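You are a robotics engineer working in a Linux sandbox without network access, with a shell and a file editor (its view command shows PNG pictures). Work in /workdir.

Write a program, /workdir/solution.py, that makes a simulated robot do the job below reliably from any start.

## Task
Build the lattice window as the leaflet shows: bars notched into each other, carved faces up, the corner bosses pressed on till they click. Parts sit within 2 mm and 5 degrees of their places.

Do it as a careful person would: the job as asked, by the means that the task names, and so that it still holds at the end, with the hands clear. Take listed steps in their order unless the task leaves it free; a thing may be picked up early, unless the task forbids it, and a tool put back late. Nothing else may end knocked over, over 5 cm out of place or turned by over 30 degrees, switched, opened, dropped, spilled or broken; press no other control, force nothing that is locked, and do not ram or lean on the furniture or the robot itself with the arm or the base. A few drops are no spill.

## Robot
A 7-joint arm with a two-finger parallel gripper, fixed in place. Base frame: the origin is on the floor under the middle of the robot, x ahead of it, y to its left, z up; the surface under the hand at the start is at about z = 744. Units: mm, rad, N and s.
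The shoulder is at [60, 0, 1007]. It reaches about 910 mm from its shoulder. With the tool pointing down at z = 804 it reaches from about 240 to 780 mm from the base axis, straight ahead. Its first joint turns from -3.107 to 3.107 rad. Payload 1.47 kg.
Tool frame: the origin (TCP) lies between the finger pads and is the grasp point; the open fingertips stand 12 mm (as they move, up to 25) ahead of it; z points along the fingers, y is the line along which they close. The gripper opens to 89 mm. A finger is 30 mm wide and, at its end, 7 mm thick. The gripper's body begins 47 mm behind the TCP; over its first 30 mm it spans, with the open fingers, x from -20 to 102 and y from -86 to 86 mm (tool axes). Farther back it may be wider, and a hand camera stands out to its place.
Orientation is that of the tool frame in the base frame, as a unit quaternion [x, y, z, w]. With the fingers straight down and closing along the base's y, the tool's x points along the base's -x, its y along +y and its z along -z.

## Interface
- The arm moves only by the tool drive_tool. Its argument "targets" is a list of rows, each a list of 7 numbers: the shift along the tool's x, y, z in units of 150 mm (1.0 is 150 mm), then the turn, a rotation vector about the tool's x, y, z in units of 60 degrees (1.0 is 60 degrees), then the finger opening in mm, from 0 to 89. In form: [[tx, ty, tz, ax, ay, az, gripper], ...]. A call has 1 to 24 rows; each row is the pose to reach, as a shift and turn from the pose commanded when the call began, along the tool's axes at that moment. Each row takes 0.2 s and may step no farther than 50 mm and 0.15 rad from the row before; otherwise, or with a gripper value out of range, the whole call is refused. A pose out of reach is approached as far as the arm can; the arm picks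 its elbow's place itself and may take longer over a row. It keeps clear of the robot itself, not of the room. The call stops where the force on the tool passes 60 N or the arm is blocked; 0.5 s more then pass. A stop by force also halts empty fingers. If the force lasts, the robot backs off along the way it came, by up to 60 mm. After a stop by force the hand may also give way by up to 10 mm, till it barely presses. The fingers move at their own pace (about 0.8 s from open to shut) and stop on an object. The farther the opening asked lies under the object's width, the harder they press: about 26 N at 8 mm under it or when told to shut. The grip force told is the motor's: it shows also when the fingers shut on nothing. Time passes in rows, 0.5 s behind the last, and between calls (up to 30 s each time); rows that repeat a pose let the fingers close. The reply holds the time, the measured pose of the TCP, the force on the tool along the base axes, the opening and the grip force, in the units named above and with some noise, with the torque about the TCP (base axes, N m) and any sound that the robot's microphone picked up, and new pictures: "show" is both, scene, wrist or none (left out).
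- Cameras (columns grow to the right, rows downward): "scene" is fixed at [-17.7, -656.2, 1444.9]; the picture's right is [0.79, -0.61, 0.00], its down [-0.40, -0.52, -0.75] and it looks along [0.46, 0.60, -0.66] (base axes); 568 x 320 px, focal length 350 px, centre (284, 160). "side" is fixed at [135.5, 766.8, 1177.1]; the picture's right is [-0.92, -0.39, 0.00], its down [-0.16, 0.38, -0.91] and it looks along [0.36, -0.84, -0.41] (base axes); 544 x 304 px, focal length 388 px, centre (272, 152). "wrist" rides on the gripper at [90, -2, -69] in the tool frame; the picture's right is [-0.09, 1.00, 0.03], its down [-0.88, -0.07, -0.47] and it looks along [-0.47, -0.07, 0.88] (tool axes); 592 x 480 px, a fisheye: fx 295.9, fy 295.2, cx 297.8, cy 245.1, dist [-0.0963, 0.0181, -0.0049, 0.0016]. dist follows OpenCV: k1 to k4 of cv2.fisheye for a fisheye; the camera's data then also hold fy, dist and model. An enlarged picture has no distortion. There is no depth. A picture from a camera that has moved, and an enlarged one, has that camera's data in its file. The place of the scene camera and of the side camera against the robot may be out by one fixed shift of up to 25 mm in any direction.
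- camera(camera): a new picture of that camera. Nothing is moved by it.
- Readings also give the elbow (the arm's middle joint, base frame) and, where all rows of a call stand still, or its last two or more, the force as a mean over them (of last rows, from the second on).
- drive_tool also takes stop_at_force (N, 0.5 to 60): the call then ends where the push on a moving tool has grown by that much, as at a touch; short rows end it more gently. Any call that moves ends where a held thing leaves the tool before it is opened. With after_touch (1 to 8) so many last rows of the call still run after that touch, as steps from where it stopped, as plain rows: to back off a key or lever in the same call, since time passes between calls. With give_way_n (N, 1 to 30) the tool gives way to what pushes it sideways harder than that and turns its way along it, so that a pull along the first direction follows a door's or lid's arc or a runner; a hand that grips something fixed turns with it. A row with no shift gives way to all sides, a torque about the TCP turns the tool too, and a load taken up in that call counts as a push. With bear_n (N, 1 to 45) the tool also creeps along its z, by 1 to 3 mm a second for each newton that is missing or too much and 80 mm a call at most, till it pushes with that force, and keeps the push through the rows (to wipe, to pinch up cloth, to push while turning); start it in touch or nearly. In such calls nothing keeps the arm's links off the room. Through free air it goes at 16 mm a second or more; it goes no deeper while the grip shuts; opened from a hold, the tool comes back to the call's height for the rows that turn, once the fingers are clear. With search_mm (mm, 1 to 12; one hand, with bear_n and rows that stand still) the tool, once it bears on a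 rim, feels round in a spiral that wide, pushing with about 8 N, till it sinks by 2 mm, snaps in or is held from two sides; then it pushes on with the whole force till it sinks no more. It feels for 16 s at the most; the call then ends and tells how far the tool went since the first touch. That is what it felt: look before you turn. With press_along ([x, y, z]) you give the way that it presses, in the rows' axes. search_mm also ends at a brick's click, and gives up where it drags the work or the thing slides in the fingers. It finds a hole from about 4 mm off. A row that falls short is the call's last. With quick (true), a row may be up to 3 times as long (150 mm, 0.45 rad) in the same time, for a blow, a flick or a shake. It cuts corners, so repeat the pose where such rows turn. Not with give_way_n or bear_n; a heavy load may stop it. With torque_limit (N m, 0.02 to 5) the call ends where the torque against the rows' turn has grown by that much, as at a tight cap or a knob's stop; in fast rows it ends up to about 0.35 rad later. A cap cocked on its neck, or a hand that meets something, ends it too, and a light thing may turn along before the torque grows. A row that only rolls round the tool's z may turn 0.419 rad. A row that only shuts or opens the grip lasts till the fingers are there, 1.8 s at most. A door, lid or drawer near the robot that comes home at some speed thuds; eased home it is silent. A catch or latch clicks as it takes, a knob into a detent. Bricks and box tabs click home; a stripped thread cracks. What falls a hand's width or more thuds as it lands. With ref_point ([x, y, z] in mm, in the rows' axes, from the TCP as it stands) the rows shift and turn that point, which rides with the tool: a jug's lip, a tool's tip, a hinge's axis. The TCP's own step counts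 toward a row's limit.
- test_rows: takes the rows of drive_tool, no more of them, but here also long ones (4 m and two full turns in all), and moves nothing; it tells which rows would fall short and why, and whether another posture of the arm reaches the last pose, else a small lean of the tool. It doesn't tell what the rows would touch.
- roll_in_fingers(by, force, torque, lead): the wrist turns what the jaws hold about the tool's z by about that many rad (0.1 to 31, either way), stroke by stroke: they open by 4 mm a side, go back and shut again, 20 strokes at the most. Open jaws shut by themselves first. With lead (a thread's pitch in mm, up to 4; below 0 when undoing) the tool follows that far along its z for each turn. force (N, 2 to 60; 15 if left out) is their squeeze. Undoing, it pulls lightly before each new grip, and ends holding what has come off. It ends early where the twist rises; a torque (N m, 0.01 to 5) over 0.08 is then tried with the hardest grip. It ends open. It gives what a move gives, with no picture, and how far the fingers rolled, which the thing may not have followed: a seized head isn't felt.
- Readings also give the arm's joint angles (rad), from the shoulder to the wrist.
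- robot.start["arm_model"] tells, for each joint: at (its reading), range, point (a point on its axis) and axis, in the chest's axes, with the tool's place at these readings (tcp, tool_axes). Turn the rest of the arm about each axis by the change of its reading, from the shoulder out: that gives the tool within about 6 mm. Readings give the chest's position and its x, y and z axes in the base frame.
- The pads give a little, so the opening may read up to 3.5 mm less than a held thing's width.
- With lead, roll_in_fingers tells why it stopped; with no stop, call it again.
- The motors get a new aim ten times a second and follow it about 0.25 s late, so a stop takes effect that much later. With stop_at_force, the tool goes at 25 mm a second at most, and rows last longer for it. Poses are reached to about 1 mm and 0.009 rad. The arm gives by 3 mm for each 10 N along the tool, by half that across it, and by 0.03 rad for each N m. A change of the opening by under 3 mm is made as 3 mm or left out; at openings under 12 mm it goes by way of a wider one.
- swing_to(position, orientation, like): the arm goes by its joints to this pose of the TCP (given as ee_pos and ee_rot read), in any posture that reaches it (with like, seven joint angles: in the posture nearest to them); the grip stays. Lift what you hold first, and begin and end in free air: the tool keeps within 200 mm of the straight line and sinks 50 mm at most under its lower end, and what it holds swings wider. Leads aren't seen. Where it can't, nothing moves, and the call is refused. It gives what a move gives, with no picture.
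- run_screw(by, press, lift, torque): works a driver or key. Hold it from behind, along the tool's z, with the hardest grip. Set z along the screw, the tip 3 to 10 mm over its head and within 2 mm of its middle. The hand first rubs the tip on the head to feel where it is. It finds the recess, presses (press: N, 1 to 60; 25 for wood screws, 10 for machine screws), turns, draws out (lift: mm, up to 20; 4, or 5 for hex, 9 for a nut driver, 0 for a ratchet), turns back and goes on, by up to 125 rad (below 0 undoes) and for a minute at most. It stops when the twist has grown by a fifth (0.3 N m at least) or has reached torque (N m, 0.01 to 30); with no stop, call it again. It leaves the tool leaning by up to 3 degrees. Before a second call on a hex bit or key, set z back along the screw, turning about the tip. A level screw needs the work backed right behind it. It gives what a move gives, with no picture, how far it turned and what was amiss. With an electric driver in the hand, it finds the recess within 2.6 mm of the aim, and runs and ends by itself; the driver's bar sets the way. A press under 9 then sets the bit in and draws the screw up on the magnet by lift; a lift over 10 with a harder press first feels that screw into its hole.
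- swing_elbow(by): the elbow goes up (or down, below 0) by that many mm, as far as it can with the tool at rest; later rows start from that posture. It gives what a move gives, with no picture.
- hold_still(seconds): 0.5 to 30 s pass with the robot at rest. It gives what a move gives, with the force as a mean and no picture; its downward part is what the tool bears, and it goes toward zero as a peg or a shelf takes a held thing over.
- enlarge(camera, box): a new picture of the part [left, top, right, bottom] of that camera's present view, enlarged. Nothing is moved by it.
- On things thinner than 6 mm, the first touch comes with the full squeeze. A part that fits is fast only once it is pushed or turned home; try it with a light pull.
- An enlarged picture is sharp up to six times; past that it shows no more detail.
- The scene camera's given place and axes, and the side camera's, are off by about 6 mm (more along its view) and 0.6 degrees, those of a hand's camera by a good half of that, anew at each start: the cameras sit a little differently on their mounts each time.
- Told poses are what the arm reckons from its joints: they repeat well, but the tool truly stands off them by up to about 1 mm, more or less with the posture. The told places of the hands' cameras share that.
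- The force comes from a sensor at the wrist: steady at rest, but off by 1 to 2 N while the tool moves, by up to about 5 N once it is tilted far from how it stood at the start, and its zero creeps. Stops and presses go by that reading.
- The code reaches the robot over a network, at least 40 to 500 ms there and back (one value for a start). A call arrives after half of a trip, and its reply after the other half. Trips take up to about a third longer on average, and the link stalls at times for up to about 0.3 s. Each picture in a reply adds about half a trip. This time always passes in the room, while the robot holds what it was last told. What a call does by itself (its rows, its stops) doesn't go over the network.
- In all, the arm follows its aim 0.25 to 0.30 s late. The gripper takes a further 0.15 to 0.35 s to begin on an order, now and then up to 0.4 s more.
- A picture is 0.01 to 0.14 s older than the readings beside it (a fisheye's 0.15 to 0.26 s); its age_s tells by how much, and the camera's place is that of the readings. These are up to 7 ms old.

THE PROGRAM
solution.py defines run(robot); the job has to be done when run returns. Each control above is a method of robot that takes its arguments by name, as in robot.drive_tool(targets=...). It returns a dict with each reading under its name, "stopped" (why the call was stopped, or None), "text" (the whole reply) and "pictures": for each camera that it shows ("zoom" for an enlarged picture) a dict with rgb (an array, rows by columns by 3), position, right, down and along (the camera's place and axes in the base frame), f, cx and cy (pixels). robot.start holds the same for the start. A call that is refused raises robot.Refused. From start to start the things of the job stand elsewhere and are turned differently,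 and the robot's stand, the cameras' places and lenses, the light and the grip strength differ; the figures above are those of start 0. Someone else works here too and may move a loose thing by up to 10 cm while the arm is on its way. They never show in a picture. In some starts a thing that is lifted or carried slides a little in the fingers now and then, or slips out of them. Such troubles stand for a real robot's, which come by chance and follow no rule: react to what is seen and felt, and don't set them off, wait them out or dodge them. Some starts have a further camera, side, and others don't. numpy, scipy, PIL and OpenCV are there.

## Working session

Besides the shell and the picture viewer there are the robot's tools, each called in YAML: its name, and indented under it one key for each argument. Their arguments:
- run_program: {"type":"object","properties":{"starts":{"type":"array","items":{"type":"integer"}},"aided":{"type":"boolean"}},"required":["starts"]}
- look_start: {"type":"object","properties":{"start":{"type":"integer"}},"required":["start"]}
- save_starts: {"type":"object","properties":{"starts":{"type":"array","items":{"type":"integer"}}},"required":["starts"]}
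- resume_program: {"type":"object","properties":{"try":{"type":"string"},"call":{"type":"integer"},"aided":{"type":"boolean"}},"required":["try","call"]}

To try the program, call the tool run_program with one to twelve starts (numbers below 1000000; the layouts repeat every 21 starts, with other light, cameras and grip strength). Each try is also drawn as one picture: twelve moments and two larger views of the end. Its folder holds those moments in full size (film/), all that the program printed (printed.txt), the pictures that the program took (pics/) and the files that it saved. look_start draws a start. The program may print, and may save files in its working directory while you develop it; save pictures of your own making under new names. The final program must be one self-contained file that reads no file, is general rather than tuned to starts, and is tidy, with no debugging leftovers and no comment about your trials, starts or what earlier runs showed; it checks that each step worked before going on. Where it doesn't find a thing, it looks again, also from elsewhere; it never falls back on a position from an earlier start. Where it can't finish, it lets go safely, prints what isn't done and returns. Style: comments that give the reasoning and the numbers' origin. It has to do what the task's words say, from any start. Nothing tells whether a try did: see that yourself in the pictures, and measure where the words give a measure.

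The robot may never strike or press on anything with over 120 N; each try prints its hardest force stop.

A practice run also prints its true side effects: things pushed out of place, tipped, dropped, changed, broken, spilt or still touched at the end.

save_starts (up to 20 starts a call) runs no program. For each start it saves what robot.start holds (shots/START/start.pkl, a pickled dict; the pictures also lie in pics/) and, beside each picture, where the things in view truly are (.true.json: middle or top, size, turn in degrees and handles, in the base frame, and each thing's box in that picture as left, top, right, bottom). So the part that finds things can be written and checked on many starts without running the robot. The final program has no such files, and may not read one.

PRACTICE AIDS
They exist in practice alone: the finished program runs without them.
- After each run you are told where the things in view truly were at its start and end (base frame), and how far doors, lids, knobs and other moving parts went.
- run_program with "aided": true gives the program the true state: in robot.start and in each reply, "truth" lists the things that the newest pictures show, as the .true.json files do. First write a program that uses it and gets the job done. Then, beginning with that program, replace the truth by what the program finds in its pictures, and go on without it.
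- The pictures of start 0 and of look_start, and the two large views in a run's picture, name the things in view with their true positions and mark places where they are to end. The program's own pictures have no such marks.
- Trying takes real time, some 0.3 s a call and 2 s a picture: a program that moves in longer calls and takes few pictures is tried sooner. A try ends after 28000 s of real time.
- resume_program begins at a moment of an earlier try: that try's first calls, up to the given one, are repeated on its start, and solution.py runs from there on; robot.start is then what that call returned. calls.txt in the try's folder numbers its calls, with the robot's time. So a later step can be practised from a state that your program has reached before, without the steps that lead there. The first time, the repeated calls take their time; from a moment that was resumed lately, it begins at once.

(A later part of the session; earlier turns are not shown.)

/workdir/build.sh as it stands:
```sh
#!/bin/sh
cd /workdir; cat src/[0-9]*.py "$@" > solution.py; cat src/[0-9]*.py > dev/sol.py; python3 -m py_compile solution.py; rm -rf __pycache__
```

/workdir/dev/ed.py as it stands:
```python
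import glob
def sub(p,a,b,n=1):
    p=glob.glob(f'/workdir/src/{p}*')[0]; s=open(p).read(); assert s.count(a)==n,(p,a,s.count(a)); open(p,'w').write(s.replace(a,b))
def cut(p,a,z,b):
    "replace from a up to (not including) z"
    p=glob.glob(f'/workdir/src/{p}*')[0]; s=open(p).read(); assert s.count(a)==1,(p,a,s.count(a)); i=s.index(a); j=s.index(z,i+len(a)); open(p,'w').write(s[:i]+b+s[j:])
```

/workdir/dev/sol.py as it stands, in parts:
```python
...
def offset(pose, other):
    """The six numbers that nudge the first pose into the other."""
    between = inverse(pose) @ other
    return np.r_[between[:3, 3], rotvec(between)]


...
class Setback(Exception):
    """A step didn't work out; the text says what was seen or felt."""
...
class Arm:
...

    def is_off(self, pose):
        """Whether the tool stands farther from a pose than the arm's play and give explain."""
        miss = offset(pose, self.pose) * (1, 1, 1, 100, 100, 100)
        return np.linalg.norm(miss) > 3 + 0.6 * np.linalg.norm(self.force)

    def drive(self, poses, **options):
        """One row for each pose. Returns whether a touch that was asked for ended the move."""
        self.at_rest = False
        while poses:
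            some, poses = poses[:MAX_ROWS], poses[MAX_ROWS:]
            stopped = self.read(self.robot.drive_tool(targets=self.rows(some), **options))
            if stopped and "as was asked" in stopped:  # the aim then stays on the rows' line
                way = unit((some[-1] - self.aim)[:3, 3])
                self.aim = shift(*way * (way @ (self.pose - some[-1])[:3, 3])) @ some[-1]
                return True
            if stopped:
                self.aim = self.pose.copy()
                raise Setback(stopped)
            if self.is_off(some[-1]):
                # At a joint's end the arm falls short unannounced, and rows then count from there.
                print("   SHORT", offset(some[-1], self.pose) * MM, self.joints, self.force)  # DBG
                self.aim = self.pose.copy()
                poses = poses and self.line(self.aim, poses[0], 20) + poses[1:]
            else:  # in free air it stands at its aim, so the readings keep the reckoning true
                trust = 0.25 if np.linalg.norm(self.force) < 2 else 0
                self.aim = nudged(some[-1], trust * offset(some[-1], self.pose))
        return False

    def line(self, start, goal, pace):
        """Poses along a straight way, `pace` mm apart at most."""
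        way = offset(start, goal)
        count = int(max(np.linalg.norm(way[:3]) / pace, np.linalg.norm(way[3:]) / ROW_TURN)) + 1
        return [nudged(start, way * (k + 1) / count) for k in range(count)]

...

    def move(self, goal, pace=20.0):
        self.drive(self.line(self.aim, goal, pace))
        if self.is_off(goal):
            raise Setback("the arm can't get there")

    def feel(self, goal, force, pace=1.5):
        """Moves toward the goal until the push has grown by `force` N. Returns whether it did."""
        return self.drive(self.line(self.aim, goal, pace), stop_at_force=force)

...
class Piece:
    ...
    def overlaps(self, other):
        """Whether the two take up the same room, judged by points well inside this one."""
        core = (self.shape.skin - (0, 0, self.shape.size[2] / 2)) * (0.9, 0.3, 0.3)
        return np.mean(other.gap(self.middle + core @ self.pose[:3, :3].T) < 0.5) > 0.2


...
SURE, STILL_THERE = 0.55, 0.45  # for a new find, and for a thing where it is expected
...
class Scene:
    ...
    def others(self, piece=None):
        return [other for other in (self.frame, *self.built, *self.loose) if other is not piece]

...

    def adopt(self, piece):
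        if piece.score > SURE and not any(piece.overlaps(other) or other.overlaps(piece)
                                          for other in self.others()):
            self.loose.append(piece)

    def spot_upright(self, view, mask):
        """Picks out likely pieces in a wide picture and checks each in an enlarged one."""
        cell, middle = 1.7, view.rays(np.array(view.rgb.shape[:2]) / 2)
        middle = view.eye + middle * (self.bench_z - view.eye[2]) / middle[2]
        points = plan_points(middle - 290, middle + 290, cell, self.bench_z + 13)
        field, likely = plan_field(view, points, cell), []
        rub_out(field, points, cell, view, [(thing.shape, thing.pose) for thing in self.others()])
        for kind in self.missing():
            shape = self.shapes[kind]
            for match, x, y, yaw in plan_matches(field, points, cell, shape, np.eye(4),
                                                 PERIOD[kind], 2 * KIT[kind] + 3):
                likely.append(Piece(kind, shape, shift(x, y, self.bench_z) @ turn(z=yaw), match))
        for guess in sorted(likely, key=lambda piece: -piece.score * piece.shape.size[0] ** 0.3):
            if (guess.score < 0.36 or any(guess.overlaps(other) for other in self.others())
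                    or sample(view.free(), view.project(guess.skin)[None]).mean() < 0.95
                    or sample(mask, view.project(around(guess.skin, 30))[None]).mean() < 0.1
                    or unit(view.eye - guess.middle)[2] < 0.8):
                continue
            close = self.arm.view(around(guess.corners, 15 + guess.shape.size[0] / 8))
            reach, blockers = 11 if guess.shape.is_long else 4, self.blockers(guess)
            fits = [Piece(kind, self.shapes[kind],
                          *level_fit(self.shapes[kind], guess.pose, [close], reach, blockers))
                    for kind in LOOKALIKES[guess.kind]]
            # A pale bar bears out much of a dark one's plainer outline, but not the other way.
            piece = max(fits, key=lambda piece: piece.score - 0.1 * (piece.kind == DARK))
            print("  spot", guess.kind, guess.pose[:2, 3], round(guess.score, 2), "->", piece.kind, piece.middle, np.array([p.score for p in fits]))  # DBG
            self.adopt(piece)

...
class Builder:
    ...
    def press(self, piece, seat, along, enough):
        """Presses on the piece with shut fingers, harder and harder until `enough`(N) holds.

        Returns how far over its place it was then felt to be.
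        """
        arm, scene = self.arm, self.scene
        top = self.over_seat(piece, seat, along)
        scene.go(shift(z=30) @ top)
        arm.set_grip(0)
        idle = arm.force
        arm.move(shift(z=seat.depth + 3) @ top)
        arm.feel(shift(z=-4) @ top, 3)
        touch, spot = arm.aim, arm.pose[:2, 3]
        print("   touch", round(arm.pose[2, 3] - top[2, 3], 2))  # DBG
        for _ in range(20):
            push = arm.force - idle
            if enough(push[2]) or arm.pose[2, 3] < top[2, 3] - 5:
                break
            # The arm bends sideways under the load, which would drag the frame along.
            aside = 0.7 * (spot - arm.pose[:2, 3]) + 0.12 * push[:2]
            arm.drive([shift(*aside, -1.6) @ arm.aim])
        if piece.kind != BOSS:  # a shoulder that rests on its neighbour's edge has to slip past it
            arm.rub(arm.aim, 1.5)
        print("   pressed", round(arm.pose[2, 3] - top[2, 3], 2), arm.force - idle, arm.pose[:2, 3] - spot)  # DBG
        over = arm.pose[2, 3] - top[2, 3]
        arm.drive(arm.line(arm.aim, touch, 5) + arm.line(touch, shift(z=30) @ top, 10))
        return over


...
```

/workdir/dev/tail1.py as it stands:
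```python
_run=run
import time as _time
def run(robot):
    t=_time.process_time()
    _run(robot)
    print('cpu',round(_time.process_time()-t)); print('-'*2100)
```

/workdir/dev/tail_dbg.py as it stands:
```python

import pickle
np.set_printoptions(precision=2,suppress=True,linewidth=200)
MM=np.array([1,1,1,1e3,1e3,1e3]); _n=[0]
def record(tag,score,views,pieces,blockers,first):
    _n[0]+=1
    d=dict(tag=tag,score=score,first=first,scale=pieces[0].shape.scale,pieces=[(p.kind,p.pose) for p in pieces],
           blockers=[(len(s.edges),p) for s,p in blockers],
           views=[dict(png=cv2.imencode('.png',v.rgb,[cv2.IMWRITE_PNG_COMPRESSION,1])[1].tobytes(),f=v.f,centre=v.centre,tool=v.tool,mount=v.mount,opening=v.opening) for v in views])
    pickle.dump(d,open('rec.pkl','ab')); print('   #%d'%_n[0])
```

```bash
cd /workdir/dev && python3 - <<'E'
from ed import *
cut('40_','    def is_off(self','    def drive(self','''    def is_off(self, pose):
        """Whether the tool stands off a pose, with no push to bend the arm that far."""
        miss = np.linalg.norm(offset(pose, self.pose) * (1, 1, 1, 100, 100, 100))
        push = np.linalg.norm(self.force)
        return push < 8 and miss > 3 + 0.7 * push

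''')
cut('40_','    def move(self','    def feel(self','''    def move(self, goal, pace=20.0):
        for _ in range(2):
            self.drive(self.line(self.aim, goal, pace))
            if not self.is_off(goal):
                return
        raise Setback("the arm can't get there")

''')
sub('70_','''        for _ in range(20):
            push =''','''        for _ in range(30):
            push =''')
cut('60_','    def adopt(self','    def spot_upright','''    def adopt(self, piece):
        """Takes in a find, unless its room is taken by anything but a poorer fit of itself."""
        rivals = [other for other in self.others()
                  if piece.overlaps(other) or other.overlaps(piece)]
        if piece.score > SURE and all(other in self.loose and other.kind == piece.kind
                                      and other.score < piece.score - 0.1 for other in rivals):
            self.loose = [other for other in self.loose if other not in rivals] + [piece]

''')
E
cd .. && ./build.sh dev/tail_dbg.py dev/tail1.py && df -h /workdir | tail -1 && du -sh runs
```

```text
/dev/vda        252G  8.3G   73G  11% /
6.4G	runs
```

run_program:
  starts: [26,27,28,29,30,31,32,33]

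```text
start 26: the program ran to its end; ended at 1267 s after 916 calls; force stops 0; side effects: none; picture: runs/024_start26/film.png
truly, at the start (base frame, mm): dark lattice bar middle [396.0, 250.0, 756.0], turned -85.0 degrees; pale lattice bar middle [456.0, 206.0, 756.0], turned -72.0 degrees; dark lattice bar middle [637.0, -446.0, 756.0], turned -70.0 degrees; pale lattice bar middle [666.0, 230.0, 756.0], turned -101.0 degrees; dark lattice bar middle [738.0, 345.0, 756.0], turned 74.0 degrees; pale lattice bar middle [613.0, 214.0, 756.0], turned -103.0 degrees; dark lattice bar middle [528.0, 243.0, 756.0], turned -90.0 degrees; pale lattice bar middle [497.0, 258.0, 756.0], turned 86.0 degrees; side moulding middle [445.0, -262.0, 754.0], turned -72.0 degrees; cross moulding middle [506.0, -262.0, 754.0], turned -87.0 degrees; side moulding middle [547.0, -312.0, 754.0], turned -87.0 degrees; cross moulding middle [562.0, 248.0, 754.0], turned -88.0 degrees; peacock crest middle [719.0, -266.0, 755.0], turned -70.0 degrees; corner boss middle [740.0, -182.0, 755.0], turned 163.0 degrees; corner boss middle [755.0, -385.0, 755.0], turned -106.0 degrees; corner boss middle [701.0, 34.0, 755.0], turned 107.0 degrees
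truly, at the end (base frame, mm): dark lattice bar middle [499.0, -23.0, 763.0], turned -86.0 degrees; pale lattice bar middle [540.0, 25.0, 763.0], turned 4.0 degrees; dark lattice bar middle [529.0, -21.0, 763.0], turned -86.0 degrees; pale lattice bar middle [544.0, -34.0, 763.0], turned -176.0 degrees; dark lattice bar middle [588.0, -16.0, 763.0], turned 94.0 degrees; pale lattice bar middle [543.0, -5.0, 763.0], turned -176.0 degrees; dark lattice bar middle [558.0, -18.0, 763.0], turned 94.0 degrees; pale lattice bar middle [547.0, -64.0, 763.0], turned 4.0 degrees; side moulding middle [550.0, -101.0, 776.0], turned 4.0 degrees; cross moulding middle [463.0, -25.0, 776.0], turned -86.0 degrees; side moulding middle [538.0, 62.0, 776.0], turned 4.0 degrees; cross moulding middle [625.0, -13.0, 776.0], turned 94.0 degrees; peacock crest middle [665.0, -10.0, 777.0], turned -86.0 degrees; corner boss middle [468.0, -107.0, 789.0], turned -71.0 degrees; corner boss middle [456.0, 56.0, 789.0], turned -160.0 degrees; corner boss middle [619.0, 68.0, 789.0], turned 50.0 degrees
13] 0.94
   #184
   home 3 0.31
   left 1.6 [0.1 0.1 0.1]
  load [ 0.06 -0.05 -0.    0.02 -0.01  0.01] 0.95
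   #185
   over 1.6
   frame [ 0.1  -0.05 -0.06 -0.44] 0.93
   #186
   frame [-0.08  0.22  0.22  0.1 ] 0.93
   #187
  inspect [0.13 2.42] [0.1  0.08 2.42] 0.88
   #188
   touch 1.4
   heard snap [-2.4 -0.1 10.5]
   pressed 0.4 [-4.4 -0.6 15.3] [0.1 0.2]
The lattice window is built.
cpu 277
------------------------------------------------------------------------------------------------------------------------------------------------------------------------------------------------------------------------------------------------------------------------------------------------------------------------------------------------------------------------------------------------------------------------------------------------------------------------------------------------------------------------------------------------------------------------------------------------------------------------------------------------------------------------------------------------------------------------------------------------------------------------------------------------------------------------------------------------------------------------------------------------------------------------------------------------------------------------------------------------------------------------------------------------------------------------------------------------------------------------------------------------------------------------------------------------------------------------------------------------------------------------------------------------------------------------------------------------------------------------------------------------------------------------------------------------------------------------------------------------------------------------------------------------------------------------------------------------------------------------------------------------------------------------------------------------------------------------------------------------------------------------------------------------------------------------------------------------------------------------------------------------------------------------------------------------------------------------------------------------------------------------------------------------------------------------------------------------------------------------------------------------------------------------------------

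start 27: the program ran to its end; ended at 1176 s after 907 calls; force stops 0; side effects: none; picture: runs/024_start27/film.png
truly, at the start (base frame, mm): dark lattice bar middle [271.0, 336.0, 739.0], turned 98.0 degrees; pale lattice bar middle [373.0, -299.0, 739.0], turned -83.0 degrees; dark lattice bar middle [381.0, 306.0, 739.0], turned -99.0 degrees; pale lattice bar middle [436.0, 297.0, 739.0], turned -79.0 degrees; dark lattice bar middle [615.0, 431.0, 739.0], turned 92.0 degrees; pale lattice bar middle [541.0, 341.0, 739.0], turned -89.0 degrees; dark lattice bar middle [472.0, 387.0, 739.0], turned -91.0 degrees; pale lattice bar middle [647.0, 206.0, 739.0], turned -102.0 degrees; side moulding middle [339.0, 364.0, 737.0], turned 90.0 degrees; cross moulding middle [449.0, -287.0, 737.0], turned -96.0 degrees; side moulding middle [517.0, -334.0, 737.0], turned 105.0 degrees; cross moulding middle [558.0, -272.0, 737.0], turned -75.0 degrees; peacock crest middle [652.0, -200.0, 738.0], turned 153.0 degrees; corner boss middle [676.0, -131.0, 738.0], turned 64.0 degrees; corner boss middle [532.0, -134.0, 738.0], turned -166.0 degrees; corner boss middle [637.0, 52.0, 738.0], turned -69.0 degrees
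truly, at the end (base frame, mm): dark lattice bar middle [436.0, 38.0, 746.0], turned 95.0 degrees; pale lattice bar middle [456.0, -7.0, 746.0], turned 5.0 degrees; dark lattice bar middle [405.0, 35.0, 746.0], turned -85.0 degrees; pale lattice bar middle [451.0, 55.0, 746.0], turned -175.0 degrees; dark lattice bar middle [467.0, 40.0, 746.0], turned 95.0 degrees; pale lattice bar middle [453.0, 24.0, 746.0], turned -175.0 degrees; dark lattice bar middle [498.0, 43.0, 746.0], turned -85.0 degrees; pale lattice bar middle [448.0, 85.0, 746.0], turned -175.0 degrees; side moulding middle [444.0, 124.0, 760.0], turned 5.0 degrees; cross moulding middle [367.0, 31.0, 760.0], turned 95.0 degrees; side moulding middle [459.0, -46.0, 760.0], turned -175.0 degrees; cross moulding middle [536.0, 46.0, 760.0], turned 95.0 degrees; peacock crest middle [578.0, 50.0, 761.0], turned -85.0 degrees; corner boss middle [529.0, 131.0, 773.0], turned 9.0 degrees; corner boss middle [374.0, -53.0, 773.0], turned -41.0 degrees; corner boss middle [544.0, -38.0, 773.0], turned 26.0 degrees
   #219
   home 4 0.35
   left 2.1 [ 0.1 -0.4  1.4]
  load [ 0.02  0.03 -0.01  0.06 -0.08 -0.01] 0.96
   #220
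   over 2.1
   frame [-0.14  0.36  0.01 -0.12] 0.9
   #221
   frame [-0.06 -0.07  0.06  0.05] 0.92
   #222
  inspect [0.37 2.79] [-0.31 -0.16  2.79] 0.76
   #223
   touch 1.73
   heard snap [-2.3 -1.5 10.6]
   pressed 0.33 [-3.3 -2.9 12.1] [ 0.  -0.3]
The lattice window is built.
cpu 212
------------------------------------------------------------------------------------------------------------------------------------------------------------------------------------------------------------------------------------------------------------------------------------------------------------------------------------------------------------------------------------------------------------------------------------------------------------------------------------------------------------------------------------------------------------------------------------------------------------------------------------------------------------------------------------------------------------------------------------------------------------------------------------------------------------------------------------------------------------------------------------------------------------------------------------------------------------------------------------------------------------------------------------------------------------------------------------------------------------------------------------------------------------------------------------------------------------------------------------------------------------------------------------------------------------------------------------------------------------------------------------------------------------------------------------------------------------------------------------------------------------------------------------------------------------------------------------------------------------------------------------------------------------------------------------------------------------------------------------------------------------------------------------------------------------------------------------------------------------------------------------------------------------------------------------------------------------------------------------------------------------------------------------------------------------------------------------------------------------------------------------------------------------------------------------

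start 28: the program ran to its end; ended at 1108 s after 794 calls; force stops 0; side effects: none; picture: runs/024_start28/film.png
truly, at the start (base frame, mm): dark lattice bar middle [368.0, 40.0, 757.0], turned -83.0 degrees; pale lattice bar middle [419.0, 262.0, 757.0], turned -96.0 degrees; dark lattice bar middle [585.0, 282.0, 757.0], turned -79.0 degrees; pale lattice bar middle [390.0, 302.0, 757.0], turned -96.0 degrees; dark lattice bar middle [498.0, 260.0, 757.0], turned 96.0 degrees; pale lattice bar middle [523.0, 361.0, 757.0], turned 102.0 degrees; dark lattice bar middle [613.0, 311.0, 757.0], turned -77.0 degrees; pale lattice bar middle [782.0, 355.0, 757.0], turned 16.0 degrees; side moulding middle [427.0, -293.0, 755.0], turned 102.0 degrees; cross moulding middle [490.0, -326.0, 755.0], turned -84.0 degrees; side moulding middle [540.0, -252.0, 755.0], turned -79.0 degrees; cross moulding middle [603.0, -266.0, 755.0], turned -74.0 degrees; peacock crest middle [639.0, -171.0, 756.0], turned 21.0 degrees; corner boss middle [738.0, 76.0, 756.0], turned -114.0 degrees; corner boss middle [678.0, -231.0, 756.0], turned -56.0 degrees; corner boss middle [654.0, -292.0, 756.0], turned 90.0 degrees
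truly, at the end (base frame, mm): dark lattice bar middle [474.0, 7.0, 765.0], turned 96.0 degrees; pale lattice bar middle [519.0, 62.0, 765.0], turned -174.0 degrees; dark lattice bar middle [574.0, 17.0, 765.0], turned -84.0 degrees; pale lattice bar middle [523.0, 29.0, 765.0], turned -174.0 degrees; dark lattice bar middle [507.0, 10.0, 765.0], turned 96.0 degrees; pale lattice bar middle [525.0, -5.0, 765.0], turned 6.0 degrees; dark lattice bar middle [540.0, 14.0, 765.0], turned -84.0 degrees; pale lattice bar middle [529.0, -38.0, 765.0], turned 6.0 degrees; side moulding middle [514.0, 104.0, 780.0], turned -174.0 degrees; cross moulding middle [431.0, 3.0, 780.0], turned -84.0 degrees; side moulding middle [533.0, -80.0, 780.0], turned 6.0 degrees; cross moulding middle [616.0, 22.0, 780.0], turned -84.0 degrees; peacock crest middle [661.0, 27.0, 781.0], turned -84.0 degrees; corner boss middle [606.0, 114.0, 795.0], turned -77.0 degrees; corner boss middle [442.0, -89.0, 795.0], turned 71.0 degrees; corner boss middle [422.0, 94.0, 795.0], turned 36.0 degrees
.88
   #151
   home 3 0.3
   left 1.8 [0.3 0.9 0.7]
  load [ 0.04 -0.02 -0.   -0.04 -0.05 -0.  ] 0.83
   #152
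   over 1.8
   frame [ 0.1   0.36  0.05 -0.09] 0.9
   #153
   frame [ 0.16 -0.35 -0.17 -0.03] 0.95
   #154
  inspect [0.53 2.53] [-0.4   0.32  2.53] 0.64
   #155
   touch 2.03
   heard snap [-3.3  0.2 14.4]
   pressed 0.53 [-3.5 -0.8 14.6] [ 0.2 -0.2]
The lattice window is built.
cpu 263
------------------------------------------------------------------------------------------------------------------------------------------------------------------------------------------------------------------------------------------------------------------------------------------------------------------------------------------------------------------------------------------------------------------------------------------------------------------------------------------------------------------------------------------------------------------------------------------------------------------------------------------------------------------------------------------------------------------------------------------------------------------------------------------------------------------------------------------------------------------------------------------------------------------------------------------------------------------------------------------------------------------------------------------------------------------------------------------------------------------------------------------------------------------------------------------------------------------------------------------------------------------------------------------------------------------------------------------------------------------------------------------------------------------------------------------------------------------------------------------------------------------------------------------------------------------------------------------------------------------------------------------------------------------------------------------------------------------------------------------------------------------------------------------------------------------------------------------------------------------------------------------------------------------------------------------------------------------------------------------------------------------------------------------------------------------------------------------------------------------------------------------------------------------------------------

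start 29: the program ran to its end; ended at 1249 s after 889 calls; force stops 0; side effects: none; picture: runs/024_start29/film.png
truly, at the start (base frame, mm): dark lattice bar middle [365.0, 403.0, 755.0], turned 92.0 degrees; pale lattice bar middle [569.0, -191.0, 755.0], turned -78.0 degrees; dark lattice bar middle [721.0, 282.0, 755.0], turned -95.0 degrees; pale lattice bar middle [516.0, -205.0, 755.0], turned -72.0 degrees; dark lattice bar middle [629.0, -168.0, 755.0], turned 100.0 degrees; pale lattice bar middle [611.0, 373.0, 755.0], turned -86.0 degrees; dark lattice bar middle [643.0, 378.0, 755.0], turned -89.0 degrees; pale lattice bar middle [426.0, 349.0, 755.0], turned 100.0 degrees; side moulding middle [531.0, 421.0, 753.0], turned -83.0 degrees; cross moulding middle [440.0, -206.0, 753.0], turned 99.0 degrees; side moulding middle [485.0, 374.0, 753.0], turned 92.0 degrees; cross moulding middle [773.0, 423.0, 753.0], turned -94.0 degrees; peacock crest middle [775.0, -249.0, 754.0], turned -72.0 degrees; corner boss middle [717.0, 147.0, 755.0], turned -6.0 degrees; corner boss middle [682.0, -305.0, 755.0], turned -70.0 degrees; corner boss middle [768.0, 27.0, 755.0], turned 99.0 degrees
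truly, at the end (base frame, mm): dark lattice bar middle [496.0, 75.0, 764.0], turned 96.0 degrees; pale lattice bar middle [552.0, 32.0, 764.0], turned 7.0 degrees; dark lattice bar middle [562.0, 83.0, 764.0], turned -84.0 degrees; pale lattice bar middle [547.0, 65.0, 764.0], turned 7.0 degrees; dark lattice bar middle [595.0, 87.0, 764.0], turned -83.0 degrees; pale lattice bar middle [541.0, 130.0, 764.0], turned -173.0 degrees; dark lattice bar middle [530.0, 79.0, 764.0], turned -83.0 degrees; pale lattice bar middle [544.0, 97.0, 764.0], turned 7.0 degrees; side moulding middle [556.0, -9.0, 778.0], turned -173.0 degrees; cross moulding middle [456.0, 70.0, 778.0], turned -83.0 degrees; side moulding middle [536.0, 172.0, 778.0], turned 6.0 degrees; cross moulding middle [637.0, 92.0, 778.0], turned -83.0 degrees; peacock crest middle [682.0, 96.0, 779.0], turned -83.0 degrees; corner boss middle [626.0, 182.0, 793.0], turned -120.0 degrees; corner boss middle [445.0, 161.0, 793.0], turned -124.0 degrees; corner boss middle [647.0, 1.0, 793.0], turned -44.0 degrees
0.9
   #182
   home 3 0.28
   left 1.9 [ 0.3  1.3 -0.2]
  load [ 0.01  0.01  0.    0.02 -0.02 -0.01] 0.93
   #183
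   over 1.9
   frame [ 0.17 -0.25  0.01 -0.45] 0.92
   #184
   frame [-0.29 -0.04  0.08  0.51] 0.96
   #185
  inspect [0.39 2.64] [0.36 0.15 2.64] 0.83
   #186
   touch 1.58
   heard snap [-2.  -0.1  9.3]
   pressed 0.38 [-3.1 -0.3 13.6] [0.  0.1]
The lattice window is built.
cpu 260
------------------------------------------------------------------------------------------------------------------------------------------------------------------------------------------------------------------------------------------------------------------------------------------------------------------------------------------------------------------------------------------------------------------------------------------------------------------------------------------------------------------------------------------------------------------------------------------------------------------------------------------------------------------------------------------------------------------------------------------------------------------------------------------------------------------------------------------------------------------------------------------------------------------------------------------------------------------------------------------------------------------------------------------------------------------------------------------------------------------------------------------------------------------------------------------------------------------------------------------------------------------------------------------------------------------------------------------------------------------------------------------------------------------------------------------------------------------------------------------------------------------------------------------------------------------------------------------------------------------------------------------------------------------------------------------------------------------------------------------------------------------------------------------------------------------------------------------------------------------------------------------------------------------------------------------------------------------------------------------------------------------------------------------------------------------------------------------------------------------------------------------------------------------------------------

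start 30: the program ran to its end; ended at 2727 s after 1403 calls; force stops 0; side effects: none; picture: runs/024_start30/film.png
truly, at the start (base frame, mm): dark lattice bar middle [560.0, -251.0, 742.0], turned -89.0 degrees; pale lattice bar middle [468.0, 327.0, 742.0], turned -94.0 degrees; dark lattice bar middle [700.0, 460.0, 742.0], turned 89.0 degrees; pale lattice bar middle [531.0, 266.0, 742.0], turned -91.0 degrees; dark lattice bar middle [808.0, 368.0, 742.0], turned -55.0 degrees; pale lattice bar middle [445.0, -256.0, 742.0], turned -88.0 degrees; dark lattice bar middle [655.0, 343.0, 742.0], turned -82.0 degrees; pale lattice bar middle [491.0, 265.0, 742.0], turned 86.0 degrees; side moulding middle [381.0, -303.0, 740.0], turned -84.0 degrees; cross moulding middle [597.0, 374.0, 740.0], turned -76.0 degrees; side moulding middle [507.0, -226.0, 740.0], turned -89.0 degrees; cross moulding middle [404.0, 283.0, 740.0], turned -82.0 degrees; peacock crest middle [634.0, -244.0, 741.0], turned 146.0 degrees; corner boss middle [600.0, -335.0, 741.0], turned 108.0 degrees; corner boss middle [822.0, -226.0, 741.0], turned 175.0 degrees; corner boss middle [690.0, -23.0, 741.0], turned -78.0 degrees
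truly, at the end (base frame, mm): dark lattice bar middle [563.0, 19.0, 749.0], turned 88.0 degrees; pale lattice bar middle [517.0, 5.0, 749.0], turned 178.0 degrees; dark lattice bar middle [502.0, 21.0, 749.0], turned 88.0 degrees; pale lattice bar middle [519.0, 66.0, 749.0], turned 178.0 degrees; dark lattice bar middle [471.0, 22.0, 749.0], turned 88.0 degrees; pale lattice bar middle [515.0, -26.0, 749.0], turned -2.0 degrees; dark lattice bar middle [533.0, 20.0, 749.0], turned -92.0 degrees; pale lattice bar middle [518.0, 36.0, 749.0], turned -2.0 degrees; side moulding middle [519.0, 104.0, 763.0], turned 178.0 degrees; cross moulding middle [601.0, 18.0, 763.0], turned 88.0 degrees; side moulding middle [514.0, -64.0, 763.0], turned -2.0 degrees; cross moulding middle [433.0, 23.0, 763.0], turned -92.0 degrees; peacock crest middle [643.0, 16.0, 764.0], turned -92.0 degrees; corner boss middle [430.0, -61.0, 776.0], turned -165.0 degrees; corner boss middle [436.0, 108.0, 776.0], turned 112.0 degrees; corner boss middle [598.0, -66.0, 776.0], turned 40.0 degrees
7 -0.06 -0.71] [100.0, 7.0, 1302.0] [100.0, 7.0, 1302.0] [ 0.5  -0.12  0.  ] None
   frame [-0.29  0.29  0.11  0.2 ] 0.95
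   #378
  inspect [0.13 0.74] [-0.12  0.    0.74] 0.91
   #379
   elbow [ 1.06 -0.06 -0.79] [ 1.06 -0.06 -0.79] [101.9, -1.0, 1302.0] [101.8, -2.0, 1301.9] [-0.3  -0.09 -0.3 ] None
   touch 0.44
   pressed 0.24 [-4.7 -0.4 13.3] [ 0.1 -0.1]
The lattice window is built.
cpu 826
------------------------------------------------------------------------------------------------------------------------------------------------------------------------------------------------------------------------------------------------------------------------------------------------------------------------------------------------------------------------------------------------------------------------------------------------------------------------------------------------------------------------------------------------------------------------------------------------------------------------------------------------------------------------------------------------------------------------------------------------------------------------------------------------------------------------------------------------------------------------------------------------------------------------------------------------------------------------------------------------------------------------------------------------------------------------------------------------------------------------------------------------------------------------------------------------------------------------------------------------------------------------------------------------------------------------------------------------------------------------------------------------------------------------------------------------------------------------------------------------------------------------------------------------------------------------------------------------------------------------------------------------------------------------------------------------------------------------------------------------------------------------------------------------------------------------------------------------------------------------------------------------------------------------------------------------------------------------------------------------------------------------------------------------------------------------------------------------------------------------------------------------------------------------------------

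start 31: the program ran to its end; ended at 1503 s after 1108 calls; force stops 0; side effects: none; picture: runs/024_start31/film.png
truly, at the start (base frame, mm): dark lattice bar middle [367.0, 164.0, 754.0], turned -98.0 degrees; pale lattice bar middle [344.0, -373.0, 754.0], turned 87.0 degrees; dark lattice bar middle [808.0, 120.0, 754.0], turned -180.0 degrees; pale lattice bar middle [508.0, 188.0, 754.0], turned -99.0 degrees; dark lattice bar middle [551.0, 191.0, 754.0], turned -98.0 degrees; pale lattice bar middle [589.0, 141.0, 754.0], turned -90.0 degrees; dark lattice bar middle [625.0, 206.0, 754.0], turned -81.0 degrees; pale lattice bar middle [462.0, 196.0, 754.0], turned 77.0 degrees; side moulding middle [459.0, -517.0, 752.0], turned 78.0 degrees; cross moulding middle [398.0, -424.0, 752.0], turned -94.0 degrees; side moulding middle [425.0, 245.0, 752.0], turned -105.0 degrees; cross moulding middle [531.0, -405.0, 752.0], turned -93.0 degrees; peacock crest middle [615.0, -338.0, 753.0], turned 138.0 degrees; corner boss middle [576.0, -375.0, 754.0], turned -151.0 degrees; corner boss middle [644.0, -427.0, 754.0], turned 138.0 degrees; corner boss middle [680.0, -139.0, 754.0], turned -155.0 degrees
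truly, at the end (base frame, mm): dark lattice bar middle [423.0, -119.0, 763.0], turned 87.0 degrees; pale lattice bar middle [471.0, -173.0, 763.0], turned 177.0 degrees; dark lattice bar middle [458.0, -121.0, 763.0], turned 87.0 degrees; pale lattice bar middle [475.0, -105.0, 763.0], turned 177.0 degrees; dark lattice bar middle [525.0, -125.0, 763.0], turned 87.0 degrees; pale lattice bar middle [477.0, -71.0, 763.0], turned 177.0 degrees; dark lattice bar middle [491.0, -123.0, 763.0], turned -93.0 degrees; pale lattice bar middle [473.0, -139.0, 763.0], turned -3.0 degrees; side moulding middle [470.0, -214.0, 777.0], turned 177.0 degrees; cross moulding middle [382.0, -117.0, 777.0], turned -93.0 degrees; side moulding middle [480.0, -29.0, 777.0], turned 177.0 degrees; cross moulding middle [567.0, -127.0, 777.0], turned -93.0 degrees; peacock crest middle [613.0, -129.0, 778.0], turned -94.0 degrees; corner boss middle [376.0, -209.0, 792.0], turned -34.0 degrees; corner boss middle [387.0, -24.0, 792.0], turned 51.0 degrees; corner boss middle [562.0, -220.0, 792.0], turned 83.0 degrees
1
   #236
   home 3 0.37
   left 1.9 [-0.5 -0.6  0.3]
  load [ 0.    0.02 -0.    0.03 -0.01  0.  ] 0.88
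   #237
   over 1.9
   frame [ 0.1  -0.41  0.02 -0.08] 0.92
   #238
   frame [-0.23  0.07  0.11 -0.25] 0.87
   #239
  inspect [0.27 2.69] [0.24 0.12 2.69] 0.94
   #240
   touch 1.83
   heard snap [-2.1  1.   4.2]
   pressed 0.63 [-5.1  1.4 16.3] [-0.2 -0.1]
The lattice window is built.
cpu 314
------------------------------------------------------------------------------------------------------------------------------------------------------------------------------------------------------------------------------------------------------------------------------------------------------------------------------------------------------------------------------------------------------------------------------------------------------------------------------------------------------------------------------------------------------------------------------------------------------------------------------------------------------------------------------------------------------------------------------------------------------------------------------------------------------------------------------------------------------------------------------------------------------------------------------------------------------------------------------------------------------------------------------------------------------------------------------------------------------------------------------------------------------------------------------------------------------------------------------------------------------------------------------------------------------------------------------------------------------------------------------------------------------------------------------------------------------------------------------------------------------------------------------------------------------------------------------------------------------------------------------------------------------------------------------------------------------------------------------------------------------------------------------------------------------------------------------------------------------------------------------------------------------------------------------------------------------------------------------------------------------------------------------------------------------------------------------------------------------------------------------------------------------------------------------------

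start 32: the program ran to its end; ended at 1812 s after 1057 calls; force stops 0; side effects: none; picture: runs/024_start32/film.png
truly, at the start (base frame, mm): dark lattice bar middle [350.0, 67.0, 752.0], turned -89.0 degrees; pale lattice bar middle [409.0, 230.0, 752.0], turned 87.0 degrees; dark lattice bar middle [726.0, 312.0, 752.0], turned 84.0 degrees; pale lattice bar middle [494.0, 252.0, 752.0], turned -88.0 degrees; dark lattice bar middle [524.0, 287.0, 752.0], turned -89.0 degrees; pale lattice bar middle [597.0, 277.0, 752.0], turned -93.0 degrees; dark lattice bar middle [632.0, 290.0, 752.0], turned -95.0 degrees; pale lattice bar middle [685.0, 225.0, 752.0], turned -92.0 degrees; side moulding middle [377.0, -399.0, 750.0], turned 98.0 degrees; cross moulding middle [436.0, -288.0, 750.0], turned -100.0 degrees; side moulding middle [497.0, -286.0, 750.0], turned -89.0 degrees; cross moulding middle [624.0, -309.0, 750.0], turned -60.0 degrees; peacock crest middle [729.0, -341.0, 751.0], turned 145.0 degrees; corner boss middle [489.0, -450.0, 751.0], turned 76.0 degrees; corner boss middle [737.0, -123.0, 751.0], turned 44.0 degrees; corner boss middle [588.0, -434.0, 751.0], turned -41.0 degrees
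truly, at the end (base frame, mm): dark lattice bar middle [451.0, -23.0, 760.0], turned -89.0 degrees; pale lattice bar middle [500.0, 27.0, 760.0], turned 1.0 degrees; dark lattice bar middle [485.0, -23.0, 760.0], turned -89.0 degrees; pale lattice bar middle [501.0, -6.0, 760.0], turned -179.0 degrees; dark lattice bar middle [518.0, -22.0, 760.0], turned 91.0 degrees; pale lattice bar middle [502.0, -72.0, 760.0], turned -179.0 degrees; dark lattice bar middle [551.0, -22.0, 760.0], turned 91.0 degrees; pale lattice bar middle [502.0, -39.0, 760.0], turned 1.0 degrees; side moulding middle [501.0, 69.0, 775.0], turned -179.0 degrees; cross moulding middle [410.0, -24.0, 775.0], turned -89.0 degrees; side moulding middle [503.0, -114.0, 775.0], turned 1.0 degrees; cross moulding middle [593.0, -22.0, 775.0], turned -89.0 degrees; peacock crest middle [638.0, -21.0, 776.0], turned -90.0 degrees; corner boss middle [409.0, 68.0, 789.0], turned 48.0 degrees; corner boss middle [593.0, -113.0, 789.0], turned -75.0 degrees; corner boss middle [411.0, -115.0, 789.0], turned 79.0 degrees
eft 5.9 [ 0.   0.  -0.7]
   left 2.0 [-0.3  0.1 -0.4]
  load [ 0.04 -0.07  0.    0.06  0.02  0.01] 0.98
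   #230
   over 2.0
   frame [ 0.13  0.07 -0.09 -0.09] 0.93
   #231
   frame [-0.24 -0.    0.05  0.19] 0.95
   #232
  inspect [0.44 2.54] [0.18 0.41 2.54] 0.87
   #233
   heard snap [ 0.5 -0.3 -1. ]
   touch 1.47
   pressed 0.67 [-6.1 -2.8 16.8] [ 0.1 -0.5]
The lattice window is built.
cpu 611
------------------------------------------------------------------------------------------------------------------------------------------------------------------------------------------------------------------------------------------------------------------------------------------------------------------------------------------------------------------------------------------------------------------------------------------------------------------------------------------------------------------------------------------------------------------------------------------------------------------------------------------------------------------------------------------------------------------------------------------------------------------------------------------------------------------------------------------------------------------------------------------------------------------------------------------------------------------------------------------------------------------------------------------------------------------------------------------------------------------------------------------------------------------------------------------------------------------------------------------------------------------------------------------------------------------------------------------------------------------------------------------------------------------------------------------------------------------------------------------------------------------------------------------------------------------------------------------------------------------------------------------------------------------------------------------------------------------------------------------------------------------------------------------------------------------------------------------------------------------------------------------------------------------------------------------------------------------------------------------------------------------------------------------------------------------------------------------------------------------------------------------------------------------------------------

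start 33: the program ran to its end; ended at 1171 s after 800 calls; force stops 0; side effects: none; picture: runs/024_start33/film.png
truly, at the start (base frame, mm): dark lattice bar middle [561.0, 254.0, 745.0], turned 83.0 degrees; pale lattice bar middle [386.0, 218.0, 745.0], turned 101.0 degrees; dark lattice bar middle [522.0, 196.0, 745.0], turned 85.0 degrees; pale lattice bar middle [480.0, 233.0, 745.0], turned 88.0 degrees; dark lattice bar middle [438.0, 265.0, 745.0], turned -102.0 degrees; pale lattice bar middle [601.0, 250.0, 745.0], turned -89.0 degrees; dark lattice bar middle [653.0, 243.0, 745.0], turned -84.0 degrees; pale lattice bar middle [504.0, -297.0, 745.0], turned 89.0 degrees; side moulding middle [417.0, -318.0, 743.0], turned -99.0 degrees; cross moulding middle [469.0, -320.0, 743.0], turned -93.0 degrees; side moulding middle [777.0, 245.0, 743.0], turned 22.0 degrees; cross moulding middle [598.0, -409.0, 743.0], turned 105.0 degrees; peacock crest middle [714.0, -423.0, 744.0], turned -85.0 degrees; corner boss middle [699.0, -184.0, 745.0], turned -106.0 degrees; corner boss middle [584.0, -213.0, 745.0], turned -96.0 degrees; corner boss middle [674.0, -316.0, 745.0], turned 71.0 degrees
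truly, at the end (base frame, mm): dark lattice bar middle [577.0, -31.0, 753.0], turned -80.0 degrees; pale lattice bar middle [530.0, -25.0, 753.0], turned 10.0 degrees; dark lattice bar middle [548.0, -37.0, 753.0], turned -80.0 degrees; pale lattice bar middle [525.0, 5.0, 753.0], turned 10.0 degrees; dark lattice bar middle [488.0, -47.0, 753.0], turned 100.0 degrees; pale lattice bar middle [536.0, -54.0, 753.0], turned -170.0 degrees; dark lattice bar middle [518.0, -42.0, 753.0], turned 100.0 degrees; pale lattice bar middle [541.0, -84.0, 753.0], turned -170.0 degrees; side moulding middle [547.0, -121.0, 766.0], turned 10.0 degrees; cross moulding middle [452.0, -53.0, 766.0], turned -80.0 degrees; side moulding middle [519.0, 42.0, 766.0], turned 10.0 degrees; cross moulding middle [615.0, -25.0, 766.0], turned 100.0 degrees; peacock crest middle [655.0, -17.0, 767.0], turned -80.0 degrees; corner boss middle [465.0, -135.0, 779.0], turned 25.0 degrees; corner boss middle [629.0, -106.0, 779.0], turned 32.0 degrees; corner boss middle [437.0, 28.0, 779.0], turned 22.0 degrees
2
   #153
   home 3 0.3
   heard snap [ 0.1 -0.7 -0.5]
   left 0.9 [ 0.1 -0.7 -0.5]
  load [ 0.01  0.06 -0.   -0.03 -0.07  0.01] 0.97
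   #154
   over 0.9
   frame [ 0.28 -0.22 -0.06  0.67] 0.92
   #155
   frame [-0.27  0.07  0.18  0.3 ] 0.98
   #156
  inspect [0.15 0.99] [-0.13 -0.02  0.99] 0.83
   #157
   touch 0.44
   pressed 0.24 [-3.9 -1.1 13.4] [0.1 0. ]
The lattice window is built.
cpu 196
------------------------------------------------------------------------------------------------------------------------------------------------------------------------------------------------------------------------------------------------------------------------------------------------------------------------------------------------------------------------------------------------------------------------------------------------------------------------------------------------------------------------------------------------------------------------------------------------------------------------------------------------------------------------------------------------------------------------------------------------------------------------------------------------------------------------------------------------------------------------------------------------------------------------------------------------------------------------------------------------------------------------------------------------------------------------------------------------------------------------------------------------------------------------------------------------------------------------------------------------------------------------------------------------------------------------------------------------------------------------------------------------------------------------------------------------------------------------------------------------------------------------------------------------------------------------------------------------------------------------------------------------------------------------------------------------------------------------------------------------------------------------------------------------------------------------------------------------------------------------------------------------------------------------------------------------------------------------------------------------------------------------------------------------------------------------------------------------------------------------------------------------------------------------------------
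```

```bash
cd /workdir; cp -r src /tmp/src_024; for s in 26 27 28 29 30 31 32 33; do echo "== $s $(grep '^missing' runs/024_start$s/printed.txt) $(grep '^leaflet' runs/024_start$s/printed.txt)"; grep -n "^[a-z ]*: \|SHORT\|att [12]" runs/024_start$s/printed.txt | cut -c1-150; done
```

```text
== 26 missing [] 17 leaflet [  8.11 252.11   0.08] 449 0.96
336:crest: it has slid in the fingers
384:side moulding: stopped in row 8: the held thing left the tool; the commanded pose is now the measured one
== 27 missing [] 18 leaflet [ 13.42 290.63  -0.01] 424 0.95
99:dark bar: it is no longer where it lay
475:boss: it is no longer where it lay
== 28 missing [] 17 leaflet [ 22.26 258.61  -0.09] 433 0.83
== 29 missing [] 17 leaflet [ 30.77 264.13   0.02] 416 0.83
241:pale bar: it is no longer where it lay
331:crest: stopped in row 2: the held thing left the tool; the commanded pose is now the measured one
== 30 missing [] 17 leaflet [-11.12 258.53   0.09] 407 0.97
100:dark bar: it is no longer where it lay
120:   SHORT [  5.05 -25.77  -3.53   2.52   5.81 -79.18] [-0.17 -1.43  0.12  3.08  0.12  1.48  1.22] [ 0.5 -0.2 -0.1]
135:   SHORT [-101.6   152.58  134.85    0.27    2.83 -377.71] [-0.17 -1.42  0.12  3.08  0.12  1.49  1.22] [ 0.  -0.2 -0.4]
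151:   SHORT [ 19.19  28.72   0.1    0.47   4.45 105.28] [ 0.03 -1.58 -0.21  3.04 -0.2   1.67 -0.6 ] [-0.1 -0.6 -0.3]
180:   SHORT [  40.43   10.35   -7.89   -1.77    4.11 -134.13] [-0.39 -1.51  0.02  3.05  0.02  1.6  -0.41] [ 0.8 -0.1  0.1]
702:dark bar: the bench isn't to be felt under it
705:setting it down: it doesn't sit in the fingers as it should
961:cross moulding: stopped in row 6: the held thing left the tool; the commanded pose is now the measured one
1031:cross moulding: stopped in row 15: the held thing left the tool; the commanded pose is now the measured one
1115:cross moulding: it doesn't sit in its place
== 31 missing [] 20 leaflet [-12.17 236.76   0.06] 399 0.91
271:pale bar: it is no longer where it lay
507:boss: it is no longer where it lay
553:boss: stopped in row 12: the held thing left the tool; the commanded pose is now the measured one
600:boss: it is no longer where it lay
630:   SHORT [ -70.52   14.6    57.24 -198.68  -95.53 -248.05] [ 1.25  0.99  0.03  0.51 -0.03  1.64  1.15] [-0.5 -0.9 -0.5]
681:   SHORT [  64.95 -119.22   77.69  -16.71   69.59 -283.44] [ 1.04  1.14  0.09  0.28 -0.14  1.63 -0.17] [-0.8 -0.6 -0.6]
== 32 missing ['crest'] 16 leaflet [ 21.77 279.95  -0.05] 441 0.89
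133:dark bar: it is no longer where it lay
167:   SHORT [  8.06 -27.2    0.59  -0.94  -4.37 -80.76] [-0.08 -1.32  0.04  2.98  0.04  1.48  1.19] [-0.2  0.2 -0.4]
211:   SHORT [ 6.28  8.25 -4.22 -5.64  4.49 25.92] [ 0.01 -1.51 -0.15  2.92 -0.16  1.72 -0.62] [ 0.3  0.  -0.2]
== 33 missing [] 17 leaflet [ 83.75 239.7   -0.05] 424 0.98
```

```bash
cd /workdir && sed -n 96,708p runs/024_start30/printed.txt | grep -v "^   #\|rough\|elbow\|  frame\|straighten\|  ->\|confirm \(boss\|pale\|side\|cross\|crest\)" | awk '!/second/ || $NF>0.4' | cut -c1-150 | head -50
```

```text
missing [] 17
PICK dark bar [ 330.25 -134.57  742.35] att 0 seat along 0 pitch 0.00 roll 0.00 spare 12 bite 12.9 cost 0.53 twist -1.1 t 256.9
  confirm dark bar [ 330.25 -134.57  742.35] [-5.06  3.21 -0.   -0.37] 0.28
dark bar: it is no longer where it lay
   SHORT [  5.05 -25.77  -3.53   2.52   5.81 -79.18] [-0.17 -1.43  0.12  3.08  0.12  1.48  1.22] [ 0.5 -0.2 -0.1]
   SHORT [-101.6   152.58  134.85    0.27    2.83 -377.71] [-0.17 -1.42  0.12  3.08  0.12  1.49  1.22] [ 0.  -0.2 -0.4]
   SHORT [ 19.19  28.72   0.1    0.47   4.45 105.28] [ 0.03 -1.58 -0.21  3.04 -0.2   1.67 -0.6 ] [-0.1 -0.6 -0.3]
  second dark bar [173.96   8.26 763.98] up [-0.22 -0.17 -0.96] low 2.9 0.84 0.44
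  second dark bar [175.88  23.82 774.4 ] up [-0.02 -0.18 -0.98] low 30.0 0.8 0.42
   SHORT [  40.43   10.35   -7.89   -1.77    4.11 -134.13] [-0.39 -1.51  0.02  3.05  0.02  1.6  -0.41] [ 0.8 -0.1  0.1]
  second dark bar [170.95 -37.4  742.35] up [ 0.01  0.04 -1.  ] low -0.0 0.58 0.51
  second dark bar [170.95 -37.43 742.35] up [-0.02 -0.04 -1.  ] low -0.0 0.57 0.51
  second dark bar [173.3  -41.94 744.66] up [-0.02  0.99 -0.13] low 2.5 0.48 0.42
PICK dark bar [ 559.26 -250.76  742.35] att 0 seat along 0 pitch 0.00 roll 0.00 spare 12 bite 12.9 cost 0.61 twist -1.1 t 415.5
  confirm dark bar [ 559.26 -250.76  742.35] [-0.57 -0.31  0.    5.87] 0.83
  confirm dark bar [ 559.58 -251.32  742.35] [-0.27 -0.05 -0.   -2.98] 0.73
  grip 9.6 9.6 [ 0.  -0.2 -0.3] [-0.31  1.12  1.08 -1.45 -4.21  3.86]
  load [ 0.01 -0.55 -0.66 -3.22 -1.88 -3.02] 0.9
  load [-0.21 -0.08  0.23  0.4   1.19 -0.25] 0.82
   home 0 0.3
   left 13.2 [ 0.4 -0.2 -0.3]
   left -0.2 [ 0.4 -0.1  0. ]
  load [ 0.13 -0.04 -0.12  0.19 -1.7   0.13] 0.82
   over 0.6
  inspect [0.25 0.02] [0.07 0.   0.01] 0.85
PICK dark bar [655.38 343.55 742.35] att 0 seat along 0 pitch 0.00 roll 0.00 spare 12 bite 12.9 cost 0.53 twist 1.2 t 477.7
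  confirm dark bar [655.38 343.55 742.35] [-0.74  0.35  0.    0.62] 0.91
  confirm dark bar [655.14 342.77 742.35] [ 0.28  0.07 -0.    0.26] 0.82
  grip 9.6 9.6 [0. 0. 0.] [ 0.02 -0.45 -0.11 -3.74 -3.06 -0.09]
  load [  0.06   0.47  -0.21 -12.95  -0.02  -1.04] 0.86
  load [-0.44  0.06 -0.28 -0.31  6.37  1.08] 0.87
   home 7 0.28
   left 13.2 [-0.2  0.  -0.4]
   left -0.5 [-1.8  0.5  3.5]
  load [ 0.06 -0.    0.07  0.07  0.52 -0.36] 0.77
   over 1.0
  inspect [0.35 0.19] [-0.3  -0.08  0.09] 0.87
PICK dark bar [700.4  460.36 742.35] att 0 bench along 0 pitch -0.40 roll -0.12 spare 12 bite 8.3 cost 0.81 twist 1.0 t 541.3
  confirm dark bar [700.4  460.36 742.35] [-0.58  0.28 -0.   -0.8 ] 0.83
  confirm dark bar [700.11 459.78 742.35] [ 0.17 -0.03 -0.   -2.32] 0.73
  grip 10.0 9.6 [ 0.3 -0.3 -0.1] [-0.42 -0.05  0.48 -0.29  0.4  -1.53]
  load [ 0.17  0.1   0.31 -2.49 -2.11  6.17] 0.78
  load [-0.1   0.01 -0.07 -0.12 -5.03 -0.76] 0.73
  put [660.  240.  734.7] [1.04 0.56 0.4  3.38 5.39 1.75] [ 0.12  0.68  0.25  1.87  0.13  0.26 -0.61]
PICK dark bar [660.   240.   742.35] att 0 seat along 0 pitch 0.00 roll 0.00 spare 12 bite 12.9 cost 0.49 twist 0.4 t 582.2
  confirm dark bar [660.   240.   742.35] [-0.19 -0.04  0.   -5.58] 0.81
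  confirm dark bar [659.89 239.84 742.35] [ 0.21 -0.16 -0.    1.12] 0.84
  grip 9.6 9.6 [ 0.  -0.2 -0.3] [ 0.07  0.02  0.28 -1.91 -1.47 -3.11]
  load [ -0.12   0.41  -0.28 -11.92   0.34   3.55] 0.85
  load [-0.41  0.08 -0.33 -0.4   6.26 -1.3 ] 0.84
```

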